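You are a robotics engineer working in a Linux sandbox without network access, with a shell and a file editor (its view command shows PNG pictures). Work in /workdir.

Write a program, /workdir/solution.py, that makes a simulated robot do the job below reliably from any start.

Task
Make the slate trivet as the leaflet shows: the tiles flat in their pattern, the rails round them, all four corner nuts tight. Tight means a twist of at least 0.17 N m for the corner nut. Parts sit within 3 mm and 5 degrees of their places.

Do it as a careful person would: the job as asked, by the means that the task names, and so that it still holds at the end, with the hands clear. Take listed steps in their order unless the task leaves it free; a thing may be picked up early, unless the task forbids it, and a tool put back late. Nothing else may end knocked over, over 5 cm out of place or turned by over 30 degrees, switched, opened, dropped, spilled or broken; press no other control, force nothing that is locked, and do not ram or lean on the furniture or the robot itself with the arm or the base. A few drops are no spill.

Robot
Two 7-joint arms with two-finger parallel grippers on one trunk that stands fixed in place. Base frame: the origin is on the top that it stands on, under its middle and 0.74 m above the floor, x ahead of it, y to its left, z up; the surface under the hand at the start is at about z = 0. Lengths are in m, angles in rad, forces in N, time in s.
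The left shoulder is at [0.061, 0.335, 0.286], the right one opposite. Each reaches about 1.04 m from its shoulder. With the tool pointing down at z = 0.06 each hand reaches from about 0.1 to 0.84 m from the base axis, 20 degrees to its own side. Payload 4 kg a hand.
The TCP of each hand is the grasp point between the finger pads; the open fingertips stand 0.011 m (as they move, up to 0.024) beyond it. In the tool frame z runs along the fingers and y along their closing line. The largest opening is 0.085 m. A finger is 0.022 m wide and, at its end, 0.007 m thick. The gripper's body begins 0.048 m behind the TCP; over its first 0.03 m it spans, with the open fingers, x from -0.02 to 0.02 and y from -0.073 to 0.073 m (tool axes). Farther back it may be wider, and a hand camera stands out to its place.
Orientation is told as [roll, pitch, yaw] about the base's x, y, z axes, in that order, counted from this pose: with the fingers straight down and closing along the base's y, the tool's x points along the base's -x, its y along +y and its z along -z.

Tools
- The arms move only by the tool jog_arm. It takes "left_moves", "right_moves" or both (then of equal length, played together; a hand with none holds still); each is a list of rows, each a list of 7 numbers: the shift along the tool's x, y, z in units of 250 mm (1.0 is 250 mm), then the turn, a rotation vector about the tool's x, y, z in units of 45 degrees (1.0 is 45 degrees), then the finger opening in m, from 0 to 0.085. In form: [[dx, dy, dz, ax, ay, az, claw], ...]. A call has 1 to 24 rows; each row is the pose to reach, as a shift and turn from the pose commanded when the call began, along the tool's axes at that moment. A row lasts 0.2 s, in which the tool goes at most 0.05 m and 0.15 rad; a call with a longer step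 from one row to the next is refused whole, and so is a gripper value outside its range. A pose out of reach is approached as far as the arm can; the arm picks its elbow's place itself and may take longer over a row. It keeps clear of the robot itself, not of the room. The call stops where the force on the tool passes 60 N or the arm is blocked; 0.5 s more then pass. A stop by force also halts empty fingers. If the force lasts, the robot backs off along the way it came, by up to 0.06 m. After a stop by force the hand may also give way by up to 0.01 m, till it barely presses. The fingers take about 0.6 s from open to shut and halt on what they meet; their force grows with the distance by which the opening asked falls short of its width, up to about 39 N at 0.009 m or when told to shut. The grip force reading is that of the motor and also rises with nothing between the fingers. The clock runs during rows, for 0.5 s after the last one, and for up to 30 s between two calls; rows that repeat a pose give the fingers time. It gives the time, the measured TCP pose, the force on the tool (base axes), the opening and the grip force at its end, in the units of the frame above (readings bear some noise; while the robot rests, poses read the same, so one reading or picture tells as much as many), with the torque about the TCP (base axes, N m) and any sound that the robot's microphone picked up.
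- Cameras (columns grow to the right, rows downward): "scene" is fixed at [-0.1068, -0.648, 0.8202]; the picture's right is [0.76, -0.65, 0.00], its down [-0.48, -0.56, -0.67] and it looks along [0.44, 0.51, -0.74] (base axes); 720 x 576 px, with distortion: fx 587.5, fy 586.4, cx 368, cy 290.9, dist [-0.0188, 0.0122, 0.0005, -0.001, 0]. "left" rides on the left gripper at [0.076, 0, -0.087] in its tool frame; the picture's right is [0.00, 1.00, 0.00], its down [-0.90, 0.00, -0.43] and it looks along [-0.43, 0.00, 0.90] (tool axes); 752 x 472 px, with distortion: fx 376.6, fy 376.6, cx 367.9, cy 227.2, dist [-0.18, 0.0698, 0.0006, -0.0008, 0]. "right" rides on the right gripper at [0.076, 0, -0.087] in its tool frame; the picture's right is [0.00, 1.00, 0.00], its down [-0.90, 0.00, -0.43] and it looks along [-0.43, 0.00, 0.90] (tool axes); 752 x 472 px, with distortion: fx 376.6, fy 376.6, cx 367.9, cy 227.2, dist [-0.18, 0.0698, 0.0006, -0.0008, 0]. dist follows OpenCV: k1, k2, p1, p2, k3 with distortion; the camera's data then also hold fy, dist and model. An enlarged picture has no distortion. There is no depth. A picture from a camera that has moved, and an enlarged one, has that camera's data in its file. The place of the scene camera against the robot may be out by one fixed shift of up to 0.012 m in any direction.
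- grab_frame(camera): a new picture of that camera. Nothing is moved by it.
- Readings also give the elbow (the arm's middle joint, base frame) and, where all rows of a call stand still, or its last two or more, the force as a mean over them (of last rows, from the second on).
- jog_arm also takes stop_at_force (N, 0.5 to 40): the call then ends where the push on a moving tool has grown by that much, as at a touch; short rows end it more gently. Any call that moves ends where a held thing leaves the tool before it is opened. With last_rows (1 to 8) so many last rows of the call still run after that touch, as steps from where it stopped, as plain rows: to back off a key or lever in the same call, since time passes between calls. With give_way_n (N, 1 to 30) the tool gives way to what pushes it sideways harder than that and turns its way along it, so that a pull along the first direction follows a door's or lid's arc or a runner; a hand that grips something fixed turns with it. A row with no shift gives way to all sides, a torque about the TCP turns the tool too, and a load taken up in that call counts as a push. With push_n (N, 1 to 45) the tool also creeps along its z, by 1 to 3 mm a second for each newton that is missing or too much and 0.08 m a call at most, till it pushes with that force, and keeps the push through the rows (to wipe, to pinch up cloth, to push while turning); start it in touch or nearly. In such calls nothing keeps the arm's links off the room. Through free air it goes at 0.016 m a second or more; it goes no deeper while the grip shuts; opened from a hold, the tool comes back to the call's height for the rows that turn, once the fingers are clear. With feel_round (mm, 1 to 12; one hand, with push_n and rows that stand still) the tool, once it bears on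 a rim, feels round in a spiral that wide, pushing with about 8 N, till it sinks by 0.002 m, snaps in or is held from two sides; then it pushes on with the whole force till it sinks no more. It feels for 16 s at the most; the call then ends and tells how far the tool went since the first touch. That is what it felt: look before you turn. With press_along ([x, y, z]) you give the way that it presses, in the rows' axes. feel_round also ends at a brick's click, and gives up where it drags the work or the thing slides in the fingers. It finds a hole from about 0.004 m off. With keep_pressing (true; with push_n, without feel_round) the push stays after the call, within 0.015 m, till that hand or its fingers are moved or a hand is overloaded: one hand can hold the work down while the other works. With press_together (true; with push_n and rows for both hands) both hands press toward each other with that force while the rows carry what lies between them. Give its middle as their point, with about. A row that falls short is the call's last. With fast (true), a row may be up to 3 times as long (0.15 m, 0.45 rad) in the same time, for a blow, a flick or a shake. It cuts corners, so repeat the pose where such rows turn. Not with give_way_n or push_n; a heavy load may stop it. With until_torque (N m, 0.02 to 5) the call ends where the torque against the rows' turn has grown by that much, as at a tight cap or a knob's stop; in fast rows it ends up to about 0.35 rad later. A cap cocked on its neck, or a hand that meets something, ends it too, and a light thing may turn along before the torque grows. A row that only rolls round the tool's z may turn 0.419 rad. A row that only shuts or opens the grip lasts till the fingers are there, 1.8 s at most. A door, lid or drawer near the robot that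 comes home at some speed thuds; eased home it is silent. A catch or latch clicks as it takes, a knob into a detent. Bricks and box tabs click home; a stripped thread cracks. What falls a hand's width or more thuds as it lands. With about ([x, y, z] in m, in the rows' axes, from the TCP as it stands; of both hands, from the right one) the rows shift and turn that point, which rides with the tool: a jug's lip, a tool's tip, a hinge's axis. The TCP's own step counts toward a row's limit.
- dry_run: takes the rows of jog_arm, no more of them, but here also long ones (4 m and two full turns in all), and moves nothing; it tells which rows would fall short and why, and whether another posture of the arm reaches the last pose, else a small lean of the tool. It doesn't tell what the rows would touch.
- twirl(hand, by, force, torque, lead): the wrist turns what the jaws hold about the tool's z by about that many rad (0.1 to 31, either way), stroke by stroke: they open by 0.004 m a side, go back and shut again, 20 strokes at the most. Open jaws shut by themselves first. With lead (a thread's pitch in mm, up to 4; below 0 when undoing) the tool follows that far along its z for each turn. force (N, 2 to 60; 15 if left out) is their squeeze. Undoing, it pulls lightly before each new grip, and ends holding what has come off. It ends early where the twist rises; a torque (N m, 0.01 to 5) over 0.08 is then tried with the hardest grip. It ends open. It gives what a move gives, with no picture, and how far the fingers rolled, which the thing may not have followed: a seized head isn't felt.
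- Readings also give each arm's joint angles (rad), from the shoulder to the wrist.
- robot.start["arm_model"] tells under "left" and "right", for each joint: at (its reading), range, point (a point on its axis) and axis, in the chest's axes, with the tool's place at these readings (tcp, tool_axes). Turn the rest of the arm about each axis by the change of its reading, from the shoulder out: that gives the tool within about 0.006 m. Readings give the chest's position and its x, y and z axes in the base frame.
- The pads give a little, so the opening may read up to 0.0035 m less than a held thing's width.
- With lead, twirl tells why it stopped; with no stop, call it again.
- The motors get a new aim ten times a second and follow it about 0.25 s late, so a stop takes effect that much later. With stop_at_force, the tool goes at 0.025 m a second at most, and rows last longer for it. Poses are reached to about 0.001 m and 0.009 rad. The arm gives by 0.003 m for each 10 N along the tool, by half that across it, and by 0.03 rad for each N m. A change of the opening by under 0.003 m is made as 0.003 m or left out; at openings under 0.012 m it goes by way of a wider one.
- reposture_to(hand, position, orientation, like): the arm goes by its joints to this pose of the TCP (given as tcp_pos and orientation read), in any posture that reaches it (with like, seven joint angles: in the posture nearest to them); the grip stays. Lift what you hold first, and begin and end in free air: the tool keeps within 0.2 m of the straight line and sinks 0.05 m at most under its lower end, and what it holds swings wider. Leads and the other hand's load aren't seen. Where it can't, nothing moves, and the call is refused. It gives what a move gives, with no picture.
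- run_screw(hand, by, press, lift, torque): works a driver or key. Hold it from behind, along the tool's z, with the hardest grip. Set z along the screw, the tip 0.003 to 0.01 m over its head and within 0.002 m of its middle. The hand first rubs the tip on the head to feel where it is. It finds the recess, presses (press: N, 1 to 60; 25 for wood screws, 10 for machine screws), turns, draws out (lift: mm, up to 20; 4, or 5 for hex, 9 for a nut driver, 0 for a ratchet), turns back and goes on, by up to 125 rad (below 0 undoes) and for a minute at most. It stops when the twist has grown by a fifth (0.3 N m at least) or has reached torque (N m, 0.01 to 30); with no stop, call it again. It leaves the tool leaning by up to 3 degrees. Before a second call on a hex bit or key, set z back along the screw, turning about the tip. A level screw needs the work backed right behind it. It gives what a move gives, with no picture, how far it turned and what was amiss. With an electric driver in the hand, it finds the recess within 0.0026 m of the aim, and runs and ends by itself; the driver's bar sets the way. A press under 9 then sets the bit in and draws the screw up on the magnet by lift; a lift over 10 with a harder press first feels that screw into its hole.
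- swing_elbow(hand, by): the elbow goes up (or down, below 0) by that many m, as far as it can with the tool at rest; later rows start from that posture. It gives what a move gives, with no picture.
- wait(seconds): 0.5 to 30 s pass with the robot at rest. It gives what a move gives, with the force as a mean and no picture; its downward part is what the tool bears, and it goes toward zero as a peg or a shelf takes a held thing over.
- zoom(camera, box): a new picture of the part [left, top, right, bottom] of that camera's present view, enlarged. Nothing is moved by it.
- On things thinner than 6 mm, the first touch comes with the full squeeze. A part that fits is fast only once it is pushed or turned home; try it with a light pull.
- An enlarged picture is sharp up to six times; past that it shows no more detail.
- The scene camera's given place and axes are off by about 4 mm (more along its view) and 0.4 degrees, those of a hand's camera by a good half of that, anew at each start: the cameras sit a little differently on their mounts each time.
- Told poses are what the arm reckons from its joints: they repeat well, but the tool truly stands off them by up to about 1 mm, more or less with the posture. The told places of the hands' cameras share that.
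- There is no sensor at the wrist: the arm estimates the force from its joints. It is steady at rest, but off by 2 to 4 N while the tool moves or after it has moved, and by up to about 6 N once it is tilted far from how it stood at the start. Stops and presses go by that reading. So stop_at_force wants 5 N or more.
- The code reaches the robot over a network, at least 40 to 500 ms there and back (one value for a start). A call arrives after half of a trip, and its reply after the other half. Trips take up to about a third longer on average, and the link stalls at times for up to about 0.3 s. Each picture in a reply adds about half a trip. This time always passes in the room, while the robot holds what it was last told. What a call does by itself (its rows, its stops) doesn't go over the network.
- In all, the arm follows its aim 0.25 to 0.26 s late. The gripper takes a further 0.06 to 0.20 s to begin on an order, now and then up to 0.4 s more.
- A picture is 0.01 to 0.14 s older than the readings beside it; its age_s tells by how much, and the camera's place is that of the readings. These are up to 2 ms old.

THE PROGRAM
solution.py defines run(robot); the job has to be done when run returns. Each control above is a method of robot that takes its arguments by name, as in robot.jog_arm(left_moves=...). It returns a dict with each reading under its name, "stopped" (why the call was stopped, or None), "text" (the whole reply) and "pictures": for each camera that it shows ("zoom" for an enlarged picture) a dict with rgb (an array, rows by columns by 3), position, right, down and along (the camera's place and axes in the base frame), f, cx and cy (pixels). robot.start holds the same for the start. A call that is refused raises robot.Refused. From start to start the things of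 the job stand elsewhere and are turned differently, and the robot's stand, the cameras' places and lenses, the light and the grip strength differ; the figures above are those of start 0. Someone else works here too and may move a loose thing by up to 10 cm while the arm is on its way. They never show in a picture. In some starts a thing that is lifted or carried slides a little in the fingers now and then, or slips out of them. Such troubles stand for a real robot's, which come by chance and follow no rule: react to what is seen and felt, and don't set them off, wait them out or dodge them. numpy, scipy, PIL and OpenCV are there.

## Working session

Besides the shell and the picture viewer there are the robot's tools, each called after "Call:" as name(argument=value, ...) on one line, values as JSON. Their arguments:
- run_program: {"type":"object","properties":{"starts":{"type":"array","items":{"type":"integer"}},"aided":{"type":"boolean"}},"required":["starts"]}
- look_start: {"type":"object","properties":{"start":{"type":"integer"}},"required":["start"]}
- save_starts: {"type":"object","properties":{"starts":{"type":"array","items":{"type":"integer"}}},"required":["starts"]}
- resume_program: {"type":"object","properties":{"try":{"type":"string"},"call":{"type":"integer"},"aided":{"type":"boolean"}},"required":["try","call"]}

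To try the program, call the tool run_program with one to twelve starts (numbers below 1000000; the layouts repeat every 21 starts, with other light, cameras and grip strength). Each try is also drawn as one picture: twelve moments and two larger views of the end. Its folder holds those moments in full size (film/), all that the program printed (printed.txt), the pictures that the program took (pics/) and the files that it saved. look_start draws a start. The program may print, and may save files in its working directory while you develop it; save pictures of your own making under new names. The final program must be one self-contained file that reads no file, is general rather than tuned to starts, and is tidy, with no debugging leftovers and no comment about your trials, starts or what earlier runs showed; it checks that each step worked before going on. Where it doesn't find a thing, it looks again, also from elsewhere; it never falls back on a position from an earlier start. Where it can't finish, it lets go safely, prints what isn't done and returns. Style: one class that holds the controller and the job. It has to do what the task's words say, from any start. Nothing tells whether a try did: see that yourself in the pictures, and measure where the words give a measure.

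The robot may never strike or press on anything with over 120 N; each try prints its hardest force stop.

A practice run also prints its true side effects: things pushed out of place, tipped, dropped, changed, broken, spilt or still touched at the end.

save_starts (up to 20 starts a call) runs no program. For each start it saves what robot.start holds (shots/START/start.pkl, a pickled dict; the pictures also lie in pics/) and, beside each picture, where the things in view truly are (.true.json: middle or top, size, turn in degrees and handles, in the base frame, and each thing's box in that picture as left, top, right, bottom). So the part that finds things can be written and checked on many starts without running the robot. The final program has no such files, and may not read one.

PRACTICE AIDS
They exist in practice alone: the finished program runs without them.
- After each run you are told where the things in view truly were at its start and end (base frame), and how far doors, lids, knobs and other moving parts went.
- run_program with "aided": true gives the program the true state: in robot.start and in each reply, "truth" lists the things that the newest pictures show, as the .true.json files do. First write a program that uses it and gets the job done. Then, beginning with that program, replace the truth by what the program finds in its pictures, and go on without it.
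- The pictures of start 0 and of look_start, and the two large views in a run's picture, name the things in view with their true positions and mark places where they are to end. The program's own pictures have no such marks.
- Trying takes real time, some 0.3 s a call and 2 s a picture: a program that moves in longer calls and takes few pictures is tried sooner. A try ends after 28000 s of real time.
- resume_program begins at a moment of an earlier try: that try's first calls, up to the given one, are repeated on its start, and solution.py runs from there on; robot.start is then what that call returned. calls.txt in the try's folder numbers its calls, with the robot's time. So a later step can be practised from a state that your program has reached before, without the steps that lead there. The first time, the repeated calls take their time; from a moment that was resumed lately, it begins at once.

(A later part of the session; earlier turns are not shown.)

View /workdir/tmp/a.png

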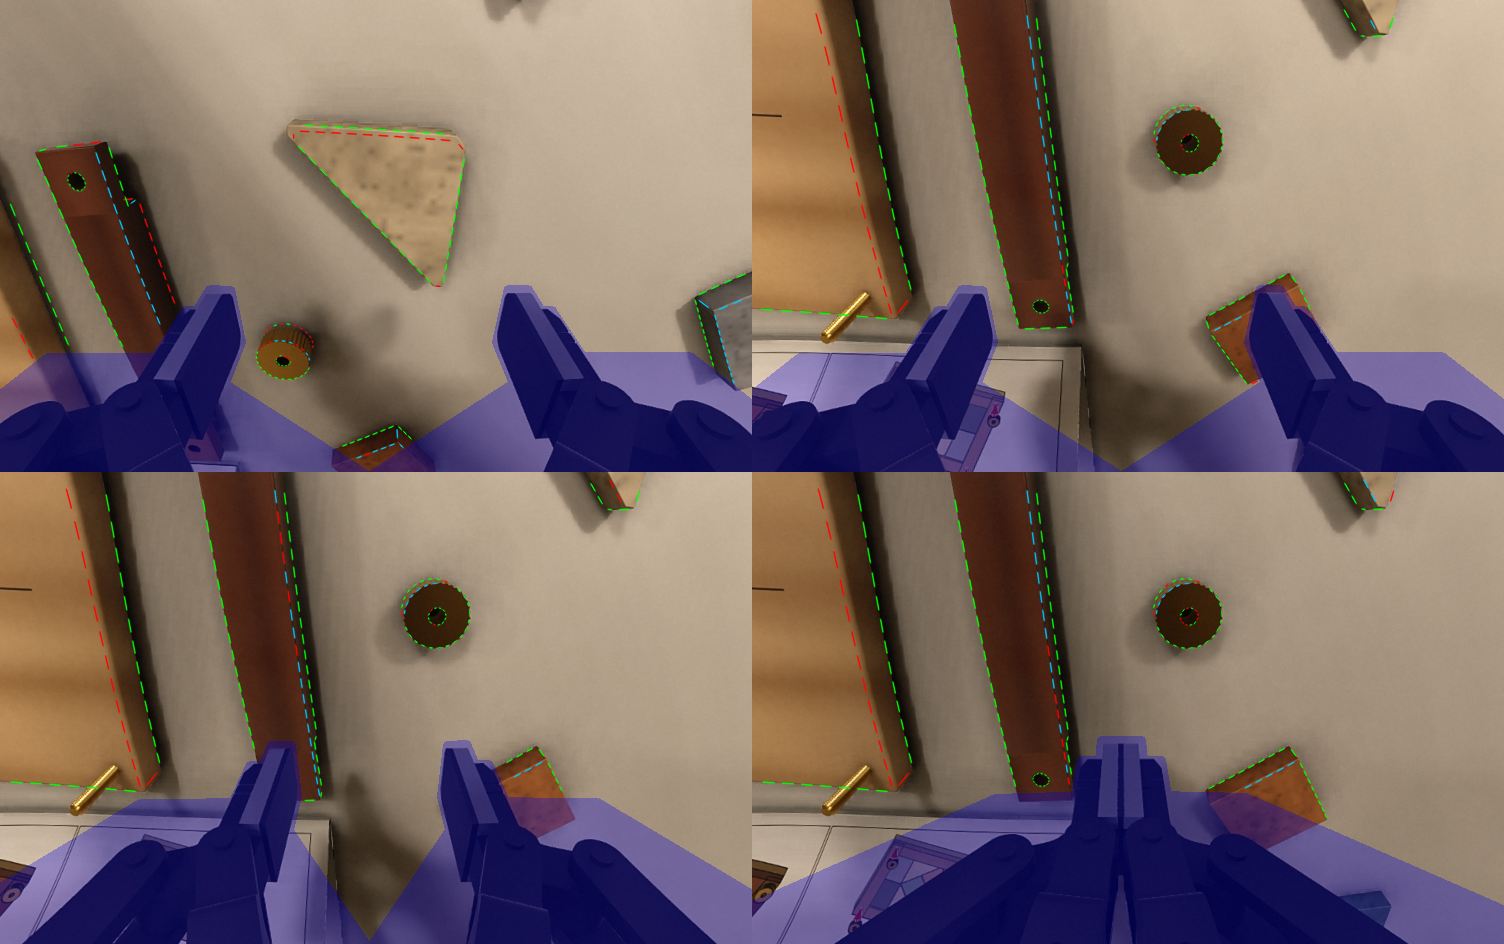

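```bash
cd /workdir; ls; ls src tmp runs; cat src/a_head.py
```

```text
lib0.py
lib1.py
pics
runs
shots
solution.py
src
start0
tmp
runs:
002_start1
003_start1
004_start1
005_start1
007_start1
008_start1

src:
a_head.py
b_vision.py

tmp:
a.png
b.png
ba.py
dev.py
geo.py
lay.png
lay.py
leaf.py
leaf2.py
mast.py
mos.py
mount.py
mount1.pkl
obs.pkl
sheet.py
sheet0.png
sheet1.png
t1.py
"""Assemble the slate trivet of the leaflet with two arms and their hand cameras."""
import itertools
from types import SimpleNamespace as Item

import cv2
import numpy as np
from scipy import ndimage
from scipy.optimize import least_squares
from scipy.spatial.transform import Rotation

HANDS = ("left", "right")
TURN = 2 * np.pi

# The kit (m). Board axes: x along its length, origin in the middle of its top.
BOARD_LENGTH, BOARD_WIDTH, BOARD_HEIGHT = 0.276, 0.192, 0.020
FIELD_X, FIELD_Y = 0.112, 0.070
STUD_X, STUD_Y, STUD_HEIGHT, STUD_RADIUS = 0.125, 0.083, 0.029, 0.003
TILE_HEIGHT, TILE_INSET = 0.012, 0.0007
RAIL_WIDTH, RAIL_HEIGHT, LAP_LENGTH, HOLE_RADIUS = 0.026, 0.016, 0.0275, 0.0037
NUT_RADIUS, NUT_HEIGHT = 0.013, 0.012
PAGE_WIDTH, PAGE_HEIGHT, PAGE_LEAN = 0.430, 0.312, 0.51

# The robot (m, rad).
WIDE_OPEN = 0.085
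UPPER_ARM, FOREARM, HAND_LENGTH = 0.4208, 0.3143, 0.310
TOOL_DOWN = np.diag([-1.0, 1.0, -1.0, 1.0])


# ---------------------------------------------------------------- poses

def pose(x=0.0, y=0.0, z=0.0, yaw=0.0):
    c, s = np.cos(yaw), np.sin(yaw)
    return np.array([[c, -s, 0, x], [s, c, 0, y], [0, 0, 1, z], [0, 0, 0, 1.0]])


def screw(six):
    """The pose with this shift and rotation vector."""
    out = np.eye(4)
    out[:3, :3] = Rotation.from_rotvec(six[3:]).as_matrix()
    out[:3, 3] = six[:3]
    return out


def unscrew(frame):
    return np.r_[frame[:3, 3], Rotation.from_matrix(frame[:3, :3]).as_rotvec()]


def inverse(frame):
    out = np.eye(4)
    out[:3, :3] = frame[:3, :3].T
    out[:3, 3] = -frame[:3, :3].T @ frame[:3, 3]
    return out


def carry(frame, points):
    return np.asarray(points) @ frame[:3, :3].T + frame[:3, 3]


def heading(frame):
    return np.arctan2(frame[1, 0], frame[0, 0])


def wrap(angle, period=TURN):
    return (angle + period / 2) % period - period / 2


def unit(vectors):
    return vectors / np.maximum(np.linalg.norm(vectors, axis=-1, keepdims=True), 1e-12)


def levelled(frame, z=None):
    return pose(frame[0, 3], frame[1, 3], frame[2, 3] if z is None else z, heading(frame))


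def raised(frame, by):
    return pose(z=by) @ frame


def slope(frame):
    """Angle between a frame's z axis and the vertical line."""
    return np.arccos(min(1.0, abs(frame[2, 2])))


# ---------------------------------------------------------------- shapes

def rectangle(x0, x1, y0, y1):
    return np.array([[x0, y0], [x1, y0], [x1, y1], [x0, y1]], float)


def circle(x, y, radius, corners):
    angles = np.arange(corners) * TURN / corners
    return np.c_[x + radius * np.cos(angles), y + radius * np.sin(angles)]


def prism(outline, bottom, top):
    """A convex solid over a counter-clockwise outline, with its bounding planes."""
    along = unit(np.roll(outline, -1, 0) - outline)
    outward = np.c_[along[:, 1], -along[:, 0], np.zeros(len(along))]
    normals = np.vstack([outward, [0, 0, 1], [0, 0, -1]])
    offsets = np.r_[(outward[:, :2] * outline).sum(1), top, -bottom]
    corners = np.vstack([np.c_[outline, np.full(len(outline), z)] for z in (bottom, top)])
    return Item(outline=outline, bottom=bottom, top=top, normals=normals, offsets=offsets, corners=corners)


def placed(solid, frame):
    normals = solid.normals @ frame[:3, :3].T
    return Item(normals=normals, offsets=solid.offsets + normals @ frame[:3, 3], corners=carry(frame, solid.corners))


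def outside(solid, points):
    """How far points are outside a convex solid at least (below 0 inside)."""
    return (points @ solid.normals.T - solid.offsets).max(-1)


def hides(solid, points, eye, grow=0.0):
    """Which lines of sight from the points to the eye pass through the solid."""
    near = points @ solid.normals.T - solid.offsets - grow
    far = solid.normals @ eye - solid.offsets - grow
    crossing = near / np.where(np.abs(near - far) < 1e-12, 1e-12, near - far)
    enter = np.where((near > 0) & (far <= 0), crossing, 0).max(1)
    leave = np.where((near <= 0) & (far > 0), crossing, 1).min(1)
    return (enter < leave) & ~((near > 0) & (far > 0)).any(1)


def strokes(a, b, spacing, face, other, role, trim=0.0012):
    """Short pieces of the edge a-b between two faces: middle, direction, half length, normals, role."""
    a, b = np.array(a, float), np.array(b, float)
    length = np.linalg.norm(b - a)
    trim = min(trim, 0.15 * length)
    count = max(1, int(round((length - 2 * trim) / spacing)))
    half = (length - 2 * trim) / count / 2
    along = (b - a) / length
    return [np.r_[a + along * (trim + (2 * k + 1) * half), along, half, face, other, role] for k in range(count)]


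EDGE, LINE, RIM = 0, 1, 2
UP, DOWN = np.array([0, 0, 1.0]), np.array([0, 0, -1.0])


def shape(solids, spacing, extra=(), uprights=True):
    """Solids together with the pieces of their edges that lie on the outside."""
    rows = []
    for solid in solids:
        count = len(solid.outline)
        own = []
        for k in range(count):
            a, b, side = solid.outline[k], solid.outline[(k + 1) % count], solid.normals[k]
            own += strokes([*a, solid.top], [*b, solid.top], spacing, UP, side, EDGE)
            own += strokes([*a, solid.bottom], [*b, solid.bottom], spacing, DOWN, side, EDGE)
            if uprights:
                own += strokes([*b, solid.bottom], [*b, solid.top], 0.02, solid.normals[(k + 1) % count], side, EDGE)
        rows += [row for row in own if all(outside(other, row[:3]) > 1e-5 for other in solids if other is not solid)]
    corners = np.vstack([solid.corners for solid in solids]) if solids else np.zeros((0, 3))
    return Item(solids=solids, edges=np.array(rows + list(extra)), corners=corners)


def rim(x, y, z, radius):
    ring = circle(x, y, radius / np.cos(np.pi / 12), 12)
    return [row for a, b in zip(ring, np.roll(ring, -1, 0)) for row in strokes([*a, z], [*b, z], 1, UP, UP, RIM, 0.0003)]


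def rail_shape(length, lap_on_top):
    half, side, middle = length / 2, RAIL_WIDTH / 2, length / 2 - LAP_LENGTH
    low, high = (0, RAIL_HEIGHT / 2), (RAIL_HEIGHT / 2, RAIL_HEIGHT)
    whole, inner = rectangle(-half, half, -side, side), rectangle(-middle, middle, -side, side)
    solids = [prism(inner if lap_on_top else whole, *low), prism(whole if lap_on_top else inner, *high)]
    top = RAIL_HEIGHT if lap_on_top else RAIL_HEIGHT / 2
    return shape(solids, 0.007, rim(half - side, 0, top, HOLE_RADIUS) + rim(side - half, 0, top, HOLE_RADIUS))


def board_shape():
    a, h = FIELD_Y, FIELD_Y / 2
    lines = [((a, 0), (h, h)), ((h, h), (0, a)), ((0, a), (-h, h)), ((-h, h), (-a, 0)), ((0, 0), (h, h)),
             ((0, 0), (-h, h)), ((a, 0), (a, a)), ((a, 0), (a, -a)), ((a, 0), (FIELD_X, 0))]
    marks = [row for sign in (1, -1) for p, q in np.array(lines) * sign
             for row in strokes([*p, 0], [*q, 0], 0.007, UP, UP, LINE, 0.004)]
    slab = prism(rectangle(-BOARD_LENGTH / 2, BOARD_LENGTH / 2, -BOARD_WIDTH / 2, BOARD_WIDTH / 2), -BOARD_HEIGHT, 0)
    return shape([slab], 0.010, marks)


SQUARE_HALF = FIELD_Y / np.sqrt(8) - TILE_INSET
END_HALF_X, END_HALF_Y = (FIELD_X - FIELD_Y) / 2 - TILE_INSET, FIELD_Y / 2 - TILE_INSET
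CORNER_LEG, CORNER_CLIP = FIELD_Y - TILE_INSET * (2 + np.sqrt(2)), 0.004
CORNER_MIDDLE = CORNER_LEG / 3
CORNER_OUTLINE = np.array([[CORNER_CLIP, 0], [CORNER_LEG - CORNER_CLIP, 0], [CORNER_LEG - CORNER_CLIP, CORNER_CLIP],
                           [CORNER_CLIP, CORNER_LEG - CORNER_CLIP], [0, CORNER_LEG - CORNER_CLIP],
                           [0, CORNER_CLIP]]) - CORNER_MIDDLE
SQUARE = shape([prism(rectangle(-SQUARE_HALF, SQUARE_HALF, -SQUARE_HALF, SQUARE_HALF), 0, TILE_HEIGHT)], 0.006)
END = shape([prism(rectangle(-END_HALF_X, END_HALF_X, -END_HALF_Y, END_HALF_Y), 0, TILE_HEIGHT)], 0.006)
CORNER = shape([prism(CORNER_OUTLINE, 0, TILE_HEIGHT)], 0.006)
NUT = shape([prism(circle(0, 0, NUT_RADIUS, 24), 0, NUT_HEIGHT)], 1, rim(0, 0, NUT_HEIGHT, 0.0034), uprights=False)
BOARD = board_shape()
STUDS = [prism(circle(x, y, STUD_RADIUS, 8), 0, STUD_HEIGHT) for x in (STUD_X, -STUD_X) for y in (STUD_Y, -STUD_Y)]

# Each kind of part: its shape, how many there are, and the turn after which it looks the same.
KINDS = {
    "long rail": Item(shape=rail_shape(BOARD_LENGTH, False), count=2, period=np.pi),
    "short rail": Item(shape=rail_shape(BOARD_WIDTH, True), count=2, period=np.pi),
    "orange tile": Item(shape=SQUARE, count=2, period=np.pi / 2),
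    "green tile": Item(shape=SQUARE, count=2, period=np.pi / 2),
    "beige tile": Item(shape=CORNER, count=4, period=TURN),
    "grey tile": Item(shape=END, count=2, period=np.pi),
    "black tile": Item(shape=END, count=2, period=np.pi),
    "nut": Item(shape=NUT, count=4, period=0.0),
}


def tip_length(opening):
    """How far the fingertips stand beyond the TCP: they swing on links."""
    return 0.0243 - 0.0574 * (1 - np.sqrt(1 - (opening / 0.1148 - 0.1) ** 2))


def finger_solids(opening):
    """Pad and holder of each finger, in tool axes."""
    tip, solids = tip_length(opening), []
    for sign in (1, -1):
        for half, inner, outer, front in ((0.011, 0, 0.007, tip), (0.0072, 0.007, 0.0132, tip - 0.006)):
            y0, y1 = sorted((sign * (opening / 2 + inner), sign * (opening / 2 + outer)))
            solids.append(prism(rectangle(-half, half, y0, y1), tip - 0.038, front))
    return solids
```

```bash
cd /workdir; cat src/b_vision.py; cat tmp/dev.py; cat tmp/t1.py; cat lib1.py
```

```text
# ---------------------------------------------------------------- pictures

def make_view(picture, frame=None):
    """A picture with its camera; frame overrides the camera's told place."""
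    if frame is None:
        frame = np.eye(4)
        axes = np.array([picture["right"], picture["down"], picture["along"]], float).T
        frame[:3, :3] = Rotation.from_matrix(axes).as_matrix()
        frame[:3, 3] = picture["position"]
    rgb = np.asarray(picture["rgb"], np.float32)
    logs = np.log(rgb + 12)
    tones = np.dstack([logs.mean(2), 1.6 * (logs[..., 0] - logs[..., 2]), 2.2 * (logs[..., 0] - logs[..., 1])])
    return Item(rgb=rgb, tones=tones, frame=frame, blocked=np.zeros(rgb.shape[:2], np.uint8),
                focal=np.array([picture["f"], picture.get("fy", picture["f"])], float),
                centre=np.array([picture["cx"], picture["cy"]], float),
                dist=np.array(picture.get("dist", np.zeros(5)), float))


def project(view, points):
    """Pixels of points given in the base frame; what is behind the camera lands far outside."""
    local = (points - view.frame[:3, 3]) @ view.frame[:3, :3]
    depth = np.maximum(local[..., 2], 1e-3)
    x, y = np.clip(local[..., 0] / depth, -4, 4), np.clip(local[..., 1] / depth, -4, 4)
    k1, k2, p1, p2, k3 = view.dist
    rr = x * x + y * y
    held = np.minimum(rr, 2.2)
    radial = 1 + held * (k1 + held * (k2 + held * k3))
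    bent = np.stack([x * radial + 2 * p1 * x * y + p2 * (rr + 2 * x * x),
                     y * radial + p1 * (rr + 2 * y * y) + 2 * p2 * x * y], -1)
    return np.where(local[..., 2:] > 1e-3, bent * view.focal + view.centre, -1e4)


def on_level(view, pixels, z):
    """Where the rays through these pixels meet the level z."""
    matrix = np.array([[view.focal[0], 0, view.centre[0]], [0, view.focal[1], view.centre[1]], [0, 0, 1]])
    flat = cv2.undistortPointsIter(np.asarray(pixels, float).reshape(-1, 1, 2), matrix, view.dist, None, None,
                                   (3, 30, 1e-8)).reshape(-1, 2)
    rays = np.c_[flat, np.ones(len(flat))] @ view.frame[:3, :3].T
    return view.frame[:3, 3] + rays * ((z - view.frame[2, 3]) / np.minimum(rays[:, 2], -1e-3))[:, None]


def in_sight(view, pixels, border=4):
    height, width = view.blocked.shape
    x, y = pixels[..., 0], pixels[..., 1]
    inside = (x >= border) & (x < width - border) & (y >= border) & (y < height - border)
    return inside & (view.blocked[np.clip(y, 0, height - 1).astype(int), np.clip(x, 0, width - 1).astype(int)] == 0)


def sample(image, pixels):
    grid = pixels.reshape(pixels.shape[0], -1, 2).astype(np.float32)
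    values = cv2.remap(image, grid, None, cv2.INTER_LINEAR, borderMode=cv2.BORDER_REPLICATE)
    return values.reshape(*pixels.shape[:-1], *image.shape[2:])


def block_out(view, corners, grow=0):
    """Mark the convex hull of these points as hidden."""
    ahead = (corners - view.frame[:3, 3]) @ view.frame[:3, 2] > 0.01
    if ahead.sum() >= 3:
        hull = cv2.convexHull(project(view, corners[ahead]).round().astype(np.int32))
        cv2.fillConvexPoly(view.blocked, hull, 1)
        if grow:
            cv2.polylines(view.blocked, [hull], True, 1, 2 * grow)


def block_fingers(view, tool, opening):
    grow = int(round(view.focal[0] / 110))
    for solid in finger_solids(opening):
        block_out(view, carry(tool, solid.corners), grow)
    root = tip_length(opening) - 0.036
    for sign in (1, -1):
        links = [(opening / 2 - 0.002, root), (opening / 2 + 0.030, root - 0.002), (0.074, -0.05), (0.0, -0.05)]
        block_out(view, carry(tool, [(x, sign * y, z) for y, z in links for x in (-0.018, 0.018)]), grow)


def visible_edges(view, model, frame, blockers):
    """The pieces of a model's edges that the camera sees, and which of them form its outline."""
    eye = carry(inverse(frame), view.frame[:3, 3])
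    edges = model.edges
    sight = unit(eye - edges[:, :3])
    first, second = (sight * edges[:, 7:10]).sum(1), (sight * edges[:, 10:13]).sum(1)
    outline = (first > 0) != (second > 0)
    keep = outline | (np.minimum(first, second) > 0.12)
    keep &= np.abs((sight * edges[:, 3:6]).sum(1)) < 0.9
    for solid in model.solids:
        keep &= ~hides(solid, edges[:, :3], eye, -1e-4)
    for sign in (-1, 1):
        ends = carry(frame, edges[:, :3] + sign * edges[:, 3:6] * edges[:, 6:7])
        keep &= in_sight(view, project(view, ends))
        for solid in blockers:
            keep &= ~hides(solid, ends, view.frame[:3, 3], 0.0004)
    return edges[keep], (outline | (edges[:, 13] != EDGE))[keep]


STEP = 0.5


def edge_responses(view, edges, frame, reach):
    """For each piece of edge: its pixel, its normal, and the contrast found across it at each offset."""
    spread = np.linspace(-1, 1, 9)[None, :, None]
    pixels = project(view, carry(frame, edges[:, None, :3] + spread * (edges[:, 3:6] * edges[:, 6:7])[:, None]))
    along = unit(pixels[:, -1] - pixels[:, 0])
    normals = np.c_[-along[:, 1], along[:, 0]]
    pad = 6
    count = int(np.ceil(reach / STEP))
    offsets = np.arange(-count - pad, count + pad + 1) * STEP
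    spots = pixels[:, None] + offsets[None, :, None, None] * normals[:, None, None]
    profile = sample(view.tones, spots).mean(2)
    steps = np.linalg.norm(ndimage.gaussian_filter1d(profile, 1.5, axis=1, order=1), axis=2) * 6
    lines = ndimage.gaussian_filter1d(profile[..., 0], 2.0, axis=1, order=2) * 25
    response = np.where(edges[:, 13:] == LINE, np.maximum(lines, 0), steps)
    response *= in_sight(view, spots[:, :, 4], 1)
    return pixels[:, 4], normals, offsets[pad:-pad], response[:, pad:-pad]


FLAT, SLIDE, FREE = (1, 1, 0, 0, 0, 1), (1, 1, 1, 0, 0, 1), (1, 1, 1, 1, 1, 1)


def fit(view, model, frame, slack, blockers=(), spread=None):
    """Fit a model to the edges of a picture.

    slack gives, for each shift and turn in the model's own axes, how far the guess may be out.
    The result holds the pose, the share of the outline that was found, and the pose's uncertainty.
    """
    slack = np.maximum(np.array(slack, float), 1e-7)
    start, size = frame, np.linalg.norm(model.edges[:, :3], axis=1).max()
    scale = view.focal[0] / np.linalg.norm(frame[:3, 3] - view.frame[:3, 3])
    finest = max(0.7, 0.00025 * scale)
    width = max(finest, scale * (spread or max(slack[:3].max(), 0.6 * size * slack[3:].max())))
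    result = Item(frame=frame, share=0.0, seen=0, doubt=slack, contrast=0.0)
    while True:
        edges, outline = visible_edges(view, model, frame, blockers)
        if outline.sum() < 4:
            return result
        pixels, normals, offsets, response = edge_responses(view, edges, frame, 2.5 * width + 1)
        nudges = [project(view, carry(frame @ screw(1e-5 * axis), edges[:, :3])) for axis in np.eye(6)]
        jacobian = np.stack([((nudged - pixels) * normals).sum(1) / 1e-5 for nudged in nudges], 1)
        peaks = np.zeros_like(response)
        middle = response[:, 1:-1]
        peaks[:, 1:-1] = np.where((middle >= response[:, :-2]) & (middle > response[:, 2:]), middle, 0)
        drift, change, index = unscrew(inverse(start) @ frame), np.zeros(6), np.arange(len(edges))
        for narrowing in (1.0, 0.8, 0.6, 0.6):
            window = max(finest, width * narrowing)
            expected = jacobian @ change
            nearness = np.exp(-0.5 * ((offsets - expected[:, None]) / window) ** 2)
            best = np.clip((peaks / (peaks + 0.25) * nearness).argmax(1), 1, len(offsets) - 2)
            before, strength, after = (response[index, best + k] for k in (-1, 0, 1))
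            curve = np.minimum(before - 2 * strength + after, -1e-6)
            found = offsets[best] + STEP * np.clip(0.5 * (before - after) / curve, -1, 1)
            trust = np.where(outline, 1.0, 0.25) * strength ** 2 / (strength ** 2 + 0.08 ** 2)
            trust *= peaks[index, best] > 0
            for _ in range(3):
                weight = trust / (1 + ((found - jacobian @ change) / (0.6 * window)) ** 2) ** 2 / finest ** 2
                normal = jacobian.T @ (weight[:, None] * jacobian) + np.diag(1 / slack ** 2)
                change = np.linalg.solve(normal, jacobian.T @ (weight * found) - drift / slack ** 2)
        frame = frame @ screw(change)
        if width <= finest:
            good = (np.abs(found - jacobian @ change) < 1.4 * finest) & (strength > 0.06) & (trust > 0)
            return Item(frame=frame, share=good[outline].mean(), seen=int(outline.sum()), edges=edges, good=good,
                        doubt=np.sqrt(np.diag(np.linalg.inv(normal))), outline=outline, normals=normals,
                        pixels=pixels + normals * found[:, None], contrast=np.median(strength[outline]))
        width = max(finest, width * 0.5)


import sys,pickle,json,time,glob,os
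from PIL import Image
for f in sorted(glob.glob('/workdir/src/[a-c]_*.py')): exec(compile(open(f).read(),f,'exec'))
np.set_printoptions(precision=4,suppress=True,linewidth=200)
def ld(run,n): return pickle.load(open(f'/workdir/runs/{run}/{n}.pkl','rb'))
def tool_of(d,h):
    T=np.eye(4);T[:3,:3]=Rotation.from_euler('xyz',d[h+'_orientation']).as_matrix();T=T@TOOL_DOWN;T[:3,3]=d[h+'_tcp_pos'];return T
MOUNT0=np.eye(4);MOUNT0[:3,:3]=Rotation.from_matrix(np.array([[0,1,0],[-.9026,0,-.4305],[-.4305,0,.9026]]).T).as_matrix();MOUNT0[:3,3]=[.076,0,-.087]
def hview(p,mount=MOUNT0,h=None):
    h=h or p.get('hand','left');T=tool_of(p['state'],h);v=make_view(p,T@mount);block_fingers(v,T,p['state'][h+'_opening']);v.tool=T;return v
def draw(view,fits,k=2,crop=None):
    im=view.rgb.copy();im[view.blocked>0]=im[view.blocked>0]*.7+[0,0,70]
    im=cv2.resize(im.clip(0,255).astype(np.uint8),None,fx=k,fy=k,interpolation=cv2.INTER_CUBIC)
    for r in fits:
        if not hasattr(r,'edges'): continue
        for e,g,o in zip(r.edges,r.good,r.outline):
            a,b=(project(view,carry(r.frame,[e[:3]-e[3:6]*e[6]*.6,e[:3]+e[3:6]*e[6]*.6]))+.5)*k-.5
            cv2.line(im,tuple((a*16).round().astype(int)),tuple((b*16).round().astype(int)),((0,255,0) if o else (0,200,255)) if g else (255,0,0),1,cv2.LINE_AA,4)
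    if crop is not None: im=im[crop[1]*k:crop[3]*k,crop[0]*k:crop[2]*k]
    return im
def sheet(ims,cols,name='/workdir/tmp/a.png'):
    H=max(i.shape[0] for i in ims);W=max(i.shape[1] for i in ims)
    ims=[np.pad(i,((0,H-i.shape[0]),(0,W-i.shape[1]),(0,0))) for i in ims]
    while len(ims)%cols: ims.append(ims[0]*0)
    Image.fromarray(np.vstack([np.hstack(ims[i:i+cols]) for i in range(0,len(ims),cols)])).save(name)
def show(T): 
    s=unscrew(T);return '[%.1f %.1f %.1f | %.2f %.2f %.2f]'%(*(s[:3]*1000),*np.degrees(Rotation.from_matrix(T[:3,:3]).as_euler('xyz')))
def tpose(t):
    T=pose(*t['centre'][:2],t['foot_top_z'][0],np.radians(t['yaw']))
    if 'board' in t['name']: return raised(T,BOARD_HEIGHT)
    if 'beige' in t['name']: c=CORNER_MIDDLE-(CORNER_LEG-CORNER_CLIP)/2;return T@pose(c,c)
    return T
def tkind(t):
    w=t['name'].split();return t['name'] if 'rail' in t['name'] else 'nut' if 'nut' in w else w[0]+' '+w[-1]
exec(open('tmp/dev.py').read())
MARKS=Item(edges=BOARD.edges[BOARD.edges[:,13]==LINE],solids=[])
def calib(views,fits,B):
    def f(x):
        out=[]
        for v,r in zip(views,fits):
            v.frame=v.tool@MOUNT0@screw(x[:6]);Bx=B@pose(x[6],x[7],0,x[8]);X=carry(Bx,r.edges[r.good,:3])
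            out.append(((project(v,X)-r.pixels[r.good])*r.normals[r.good]).sum(1)*np.linalg.norm(X-v.frame[:3,3],axis=1)/v.focal[0]*1000)
        return np.concatenate(out)
    r=least_squares(f,np.zeros(9),x_scale=.001);print(r.x*1000,np.std(r.fun));return MOUNT0@screw(r.x[:6]),B@pose(r.x[6],r.x[7],0,r.x[8])
B=pose(.445,-.001,.02,np.radians(-93));M={}
for h,ks in(('left',range(10)),('right',range(10,20))):
    V=[hview(ld('007_start1',f'c{k}')) for k in ks];t=time.time()
    F=[fit(v,MARKS,B,[.005,.005,.005,.02,.02,.02]) for v in V];print(time.time()-t,[round(f.share,2) for f in F])
    M[h],Bf=calib(V,F,B);print(show(Bf))
pickle.dump(M,open('tmp/mount1.pkl','wb'))
ims=[]
for n in ('t','n','f50','f0'):
    p=ld('004_start1',n);v=hview(p,M['left']);R=[]
    for t in p['truth']+[dict(name='nut',centre=[.467,.268],yaw=0,foot_top_z=[0])]:
        m=BOARD if 'board' in t['name'] else KINDS[tkind(t)].shape
        r=fit(v,m,tpose(t),[.002,.002,.002,0,0,.02]);R.append(r)
        if r.seen: print(n,t['name'],show(inverse(tpose(t))@r.frame),round(r.share,2),r.seen,round(r.contrast,2),r.doubt*1000)
    ims.append(draw(v,R,1))
sheet(ims,2)
import time, pickle, os
import numpy as np
from scipy.spatial.transform import Rotation as Ro
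np.set_printoptions(precision=4,suppress=True,linewidth=200)
R0=np.diag([-1.,1,-1])
def Rz(a): return Ro.from_euler('z',a).as_matrix()
def rv(w): return Ro.from_rotvec(w).as_matrix()
def down(yaw,pitch=0): return Rz(yaw)@Ro.from_euler('y',pitch).as_matrix()@R0
class X:
    def __init__(s,robot):
        s.r=robot; s.st=dict(robot.start); s.claw={h:s.st[h+'_opening'] if s.st[h+'_opening']<.084 else .085 for h in('left','right')}
        s.model=robot.start.get('arm_model') or pickle.load(open('/workdir/shots/1/start.pkl','rb'))['arm_model']
        s.cmd={h:s.pose(h) for h in s.claw}
        s.sh={h:np.array([*s.model[h]['point'][0][:2],.2857]) for h in s.claw}
    def up(s,r):
        s.st.update({k:v for k,v in r.items() if k!='pictures'}); return r
    def pose(s,h):
        return np.array(s.st[h+'_tcp_pos']),Ro.from_euler('xyz',s.st[h+'_orientation']).as_matrix()@R0
    def fk(s,h,q):
        m=s.model[h];R=np.eye(3);t=np.array(s.st['chest position'],float);P=[];A=[]
        for a,p,d in zip(np.array(m['axis']),np.array(m['point']),np.array(q)-m['at']):
            P.append(R@p+t);A.append(R@a);Q=rv(a/np.linalg.norm(a)*d);t=t+R@(p-Q@p);R=R@Q
        return np.array(P),np.array(A),R@m['tcp']+t,R@np.array(m['tool_axes']).T
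    def az(s,h,p): return np.arctan2(p[1]-s.sh[h][1],p[0]-s.sh[h][0])
    def ik(s,h,p,R):
        sg=np.sign(s.model[h]['axis'][0][2]);W=p-.31*R[:,2];az=s.az(h,W);psi=(np.arctan2(R[1,1],R[0,1])-np.pi/2-az)%(2*np.pi)
        q=np.array([sg*az,.6,0,1.5,0,1.,-sg*(np.pi-psi)]);free=[0,1,3,4,5,6]
        for i in range(30):
            P,A,t,Q=s.fk(h,q);e=np.r_[p-t,.3*Ro.from_matrix(R@Q.T).as_rotvec()]
            J=np.c_[np.cross(A,t-P),.3*A].T[:,free];q[free]+=np.clip(np.linalg.solve(J.T@J+1e-4*np.eye(6),J.T@e),-.4,.4)
        return q,np.abs(e).max()
    def repo(s,h,p,R):
        p=np.array(p,float);q,e=s.ik(h,p,R)
        r=s.up(s.r.reposture_to(hand=h,position=p.tolist(),orientation=Ro.from_matrix(R@R0.T).as_euler('xyz').tolist(),like=q.tolist()));s.cmd[h]=p,R
        print('repo',h,q,e,s.st[h+'_joint angles'],s.st['clock']);return r
    def state(s,h,p,R):
        z=R[:,2];ax=np.cross([0,0,-1.],z);n=np.linalg.norm(ax);w=ax/max(n,1e-12)*np.arctan2(n,-z[2]);Q=rv(-w)@R
        return np.r_[p,(np.arctan2(Q[1,1],Q[0,1])-np.pi/2-s.az(h,p))%(2*np.pi),w[:2]]
    def unstate(s,h,x): return x[:3],rv([x[4],x[5],0])@down(x[3]+s.az(h,x))
    def rows(s,h,poses,**kw):
        for i in range(0,len(poses),24):
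            p0,Ra=s.cmd[h];ch=poses[i:i+24]
            rows=[[*(Ra.T@(p-p0)/.25),*(Ro.from_matrix(Ra.T@R).as_rotvec()/(np.pi/4)),s.claw[h]] for p,R in ch]
            r=s.up(s.r.jog_arm(**{h+'_moves':[[float(x) for x in r] for r in rows]},**kw));s.cmd[h]=ch[-1]
            e=s.err(h)
            if r['stopped'] or np.abs(e[0]).max()>2.5 or np.abs(e[1]).max()>20:
                print('  RESYNC',r['stopped'],*e,[l for l in r['text'].split('\n') if not l.startswith(('left_','right_','chest','clock'))]);s.cmd[h]=s.pose(h);break
        return r
    def go(s,h,p=None,R=None,claw=None,step=.045,hold=0,**kw):
        p0,Ra=s.cmd[h];p=p0 if p is None else np.array(p,float);R=Ra if R is None else R
        if claw is not None: s.claw[h]=claw
        a,b=s.state(h,p0,Ra),s.state(h,p,R);n=1
        while True:
            ps=[s.unstate(h,a+(b-a)*k/n) for k in range(n+1)]
            if all(np.linalg.norm(u[0]-v[0])<=step+1e-9 and Ro.from_matrix(u[1].T@v[1]).magnitude()<.145 for u,v in zip(ps,ps[1:])):break
            n+=1
        return s.rows(h,ps[1:]+[ps[-1]]*hold,**kw)
    def err(s,h):
        p,R=s.cmd[h];p0,Ra=s.pose(h); return np.round((p0-p)*1000,1),np.round(Ro.from_matrix(Ra@R.T).as_rotvec()*1000,1)
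    def pic(s,h,name,box=None):
        r=s.r.zoom(camera=h,box=box) if box is not None else s.r.grab_frame(camera=h)
        p=r['pictures']['zoom' if box is not None else h]
        p['state']={k:v for k,v in s.st.items() if k not in('pictures','text')};p['hand']=h;p['cmd']=s.cmd.get(h)
        p['truth']=r.get('truth')
        pickle.dump(p,open(f'{name}.pkl','wb')); return p
    def show(s,h,tag=''):
        t=s.st; print(tag,'t',t['clock'],t[h+'_tcp_pos'],*s.err(h),'F',t[h+'_ft_force'],'T',t[h+'_torque'],'open',t[h+'_opening'],t[h+'_grip_force'],'q',t[h+'_joint angles'],t['stopped'] or '')
```

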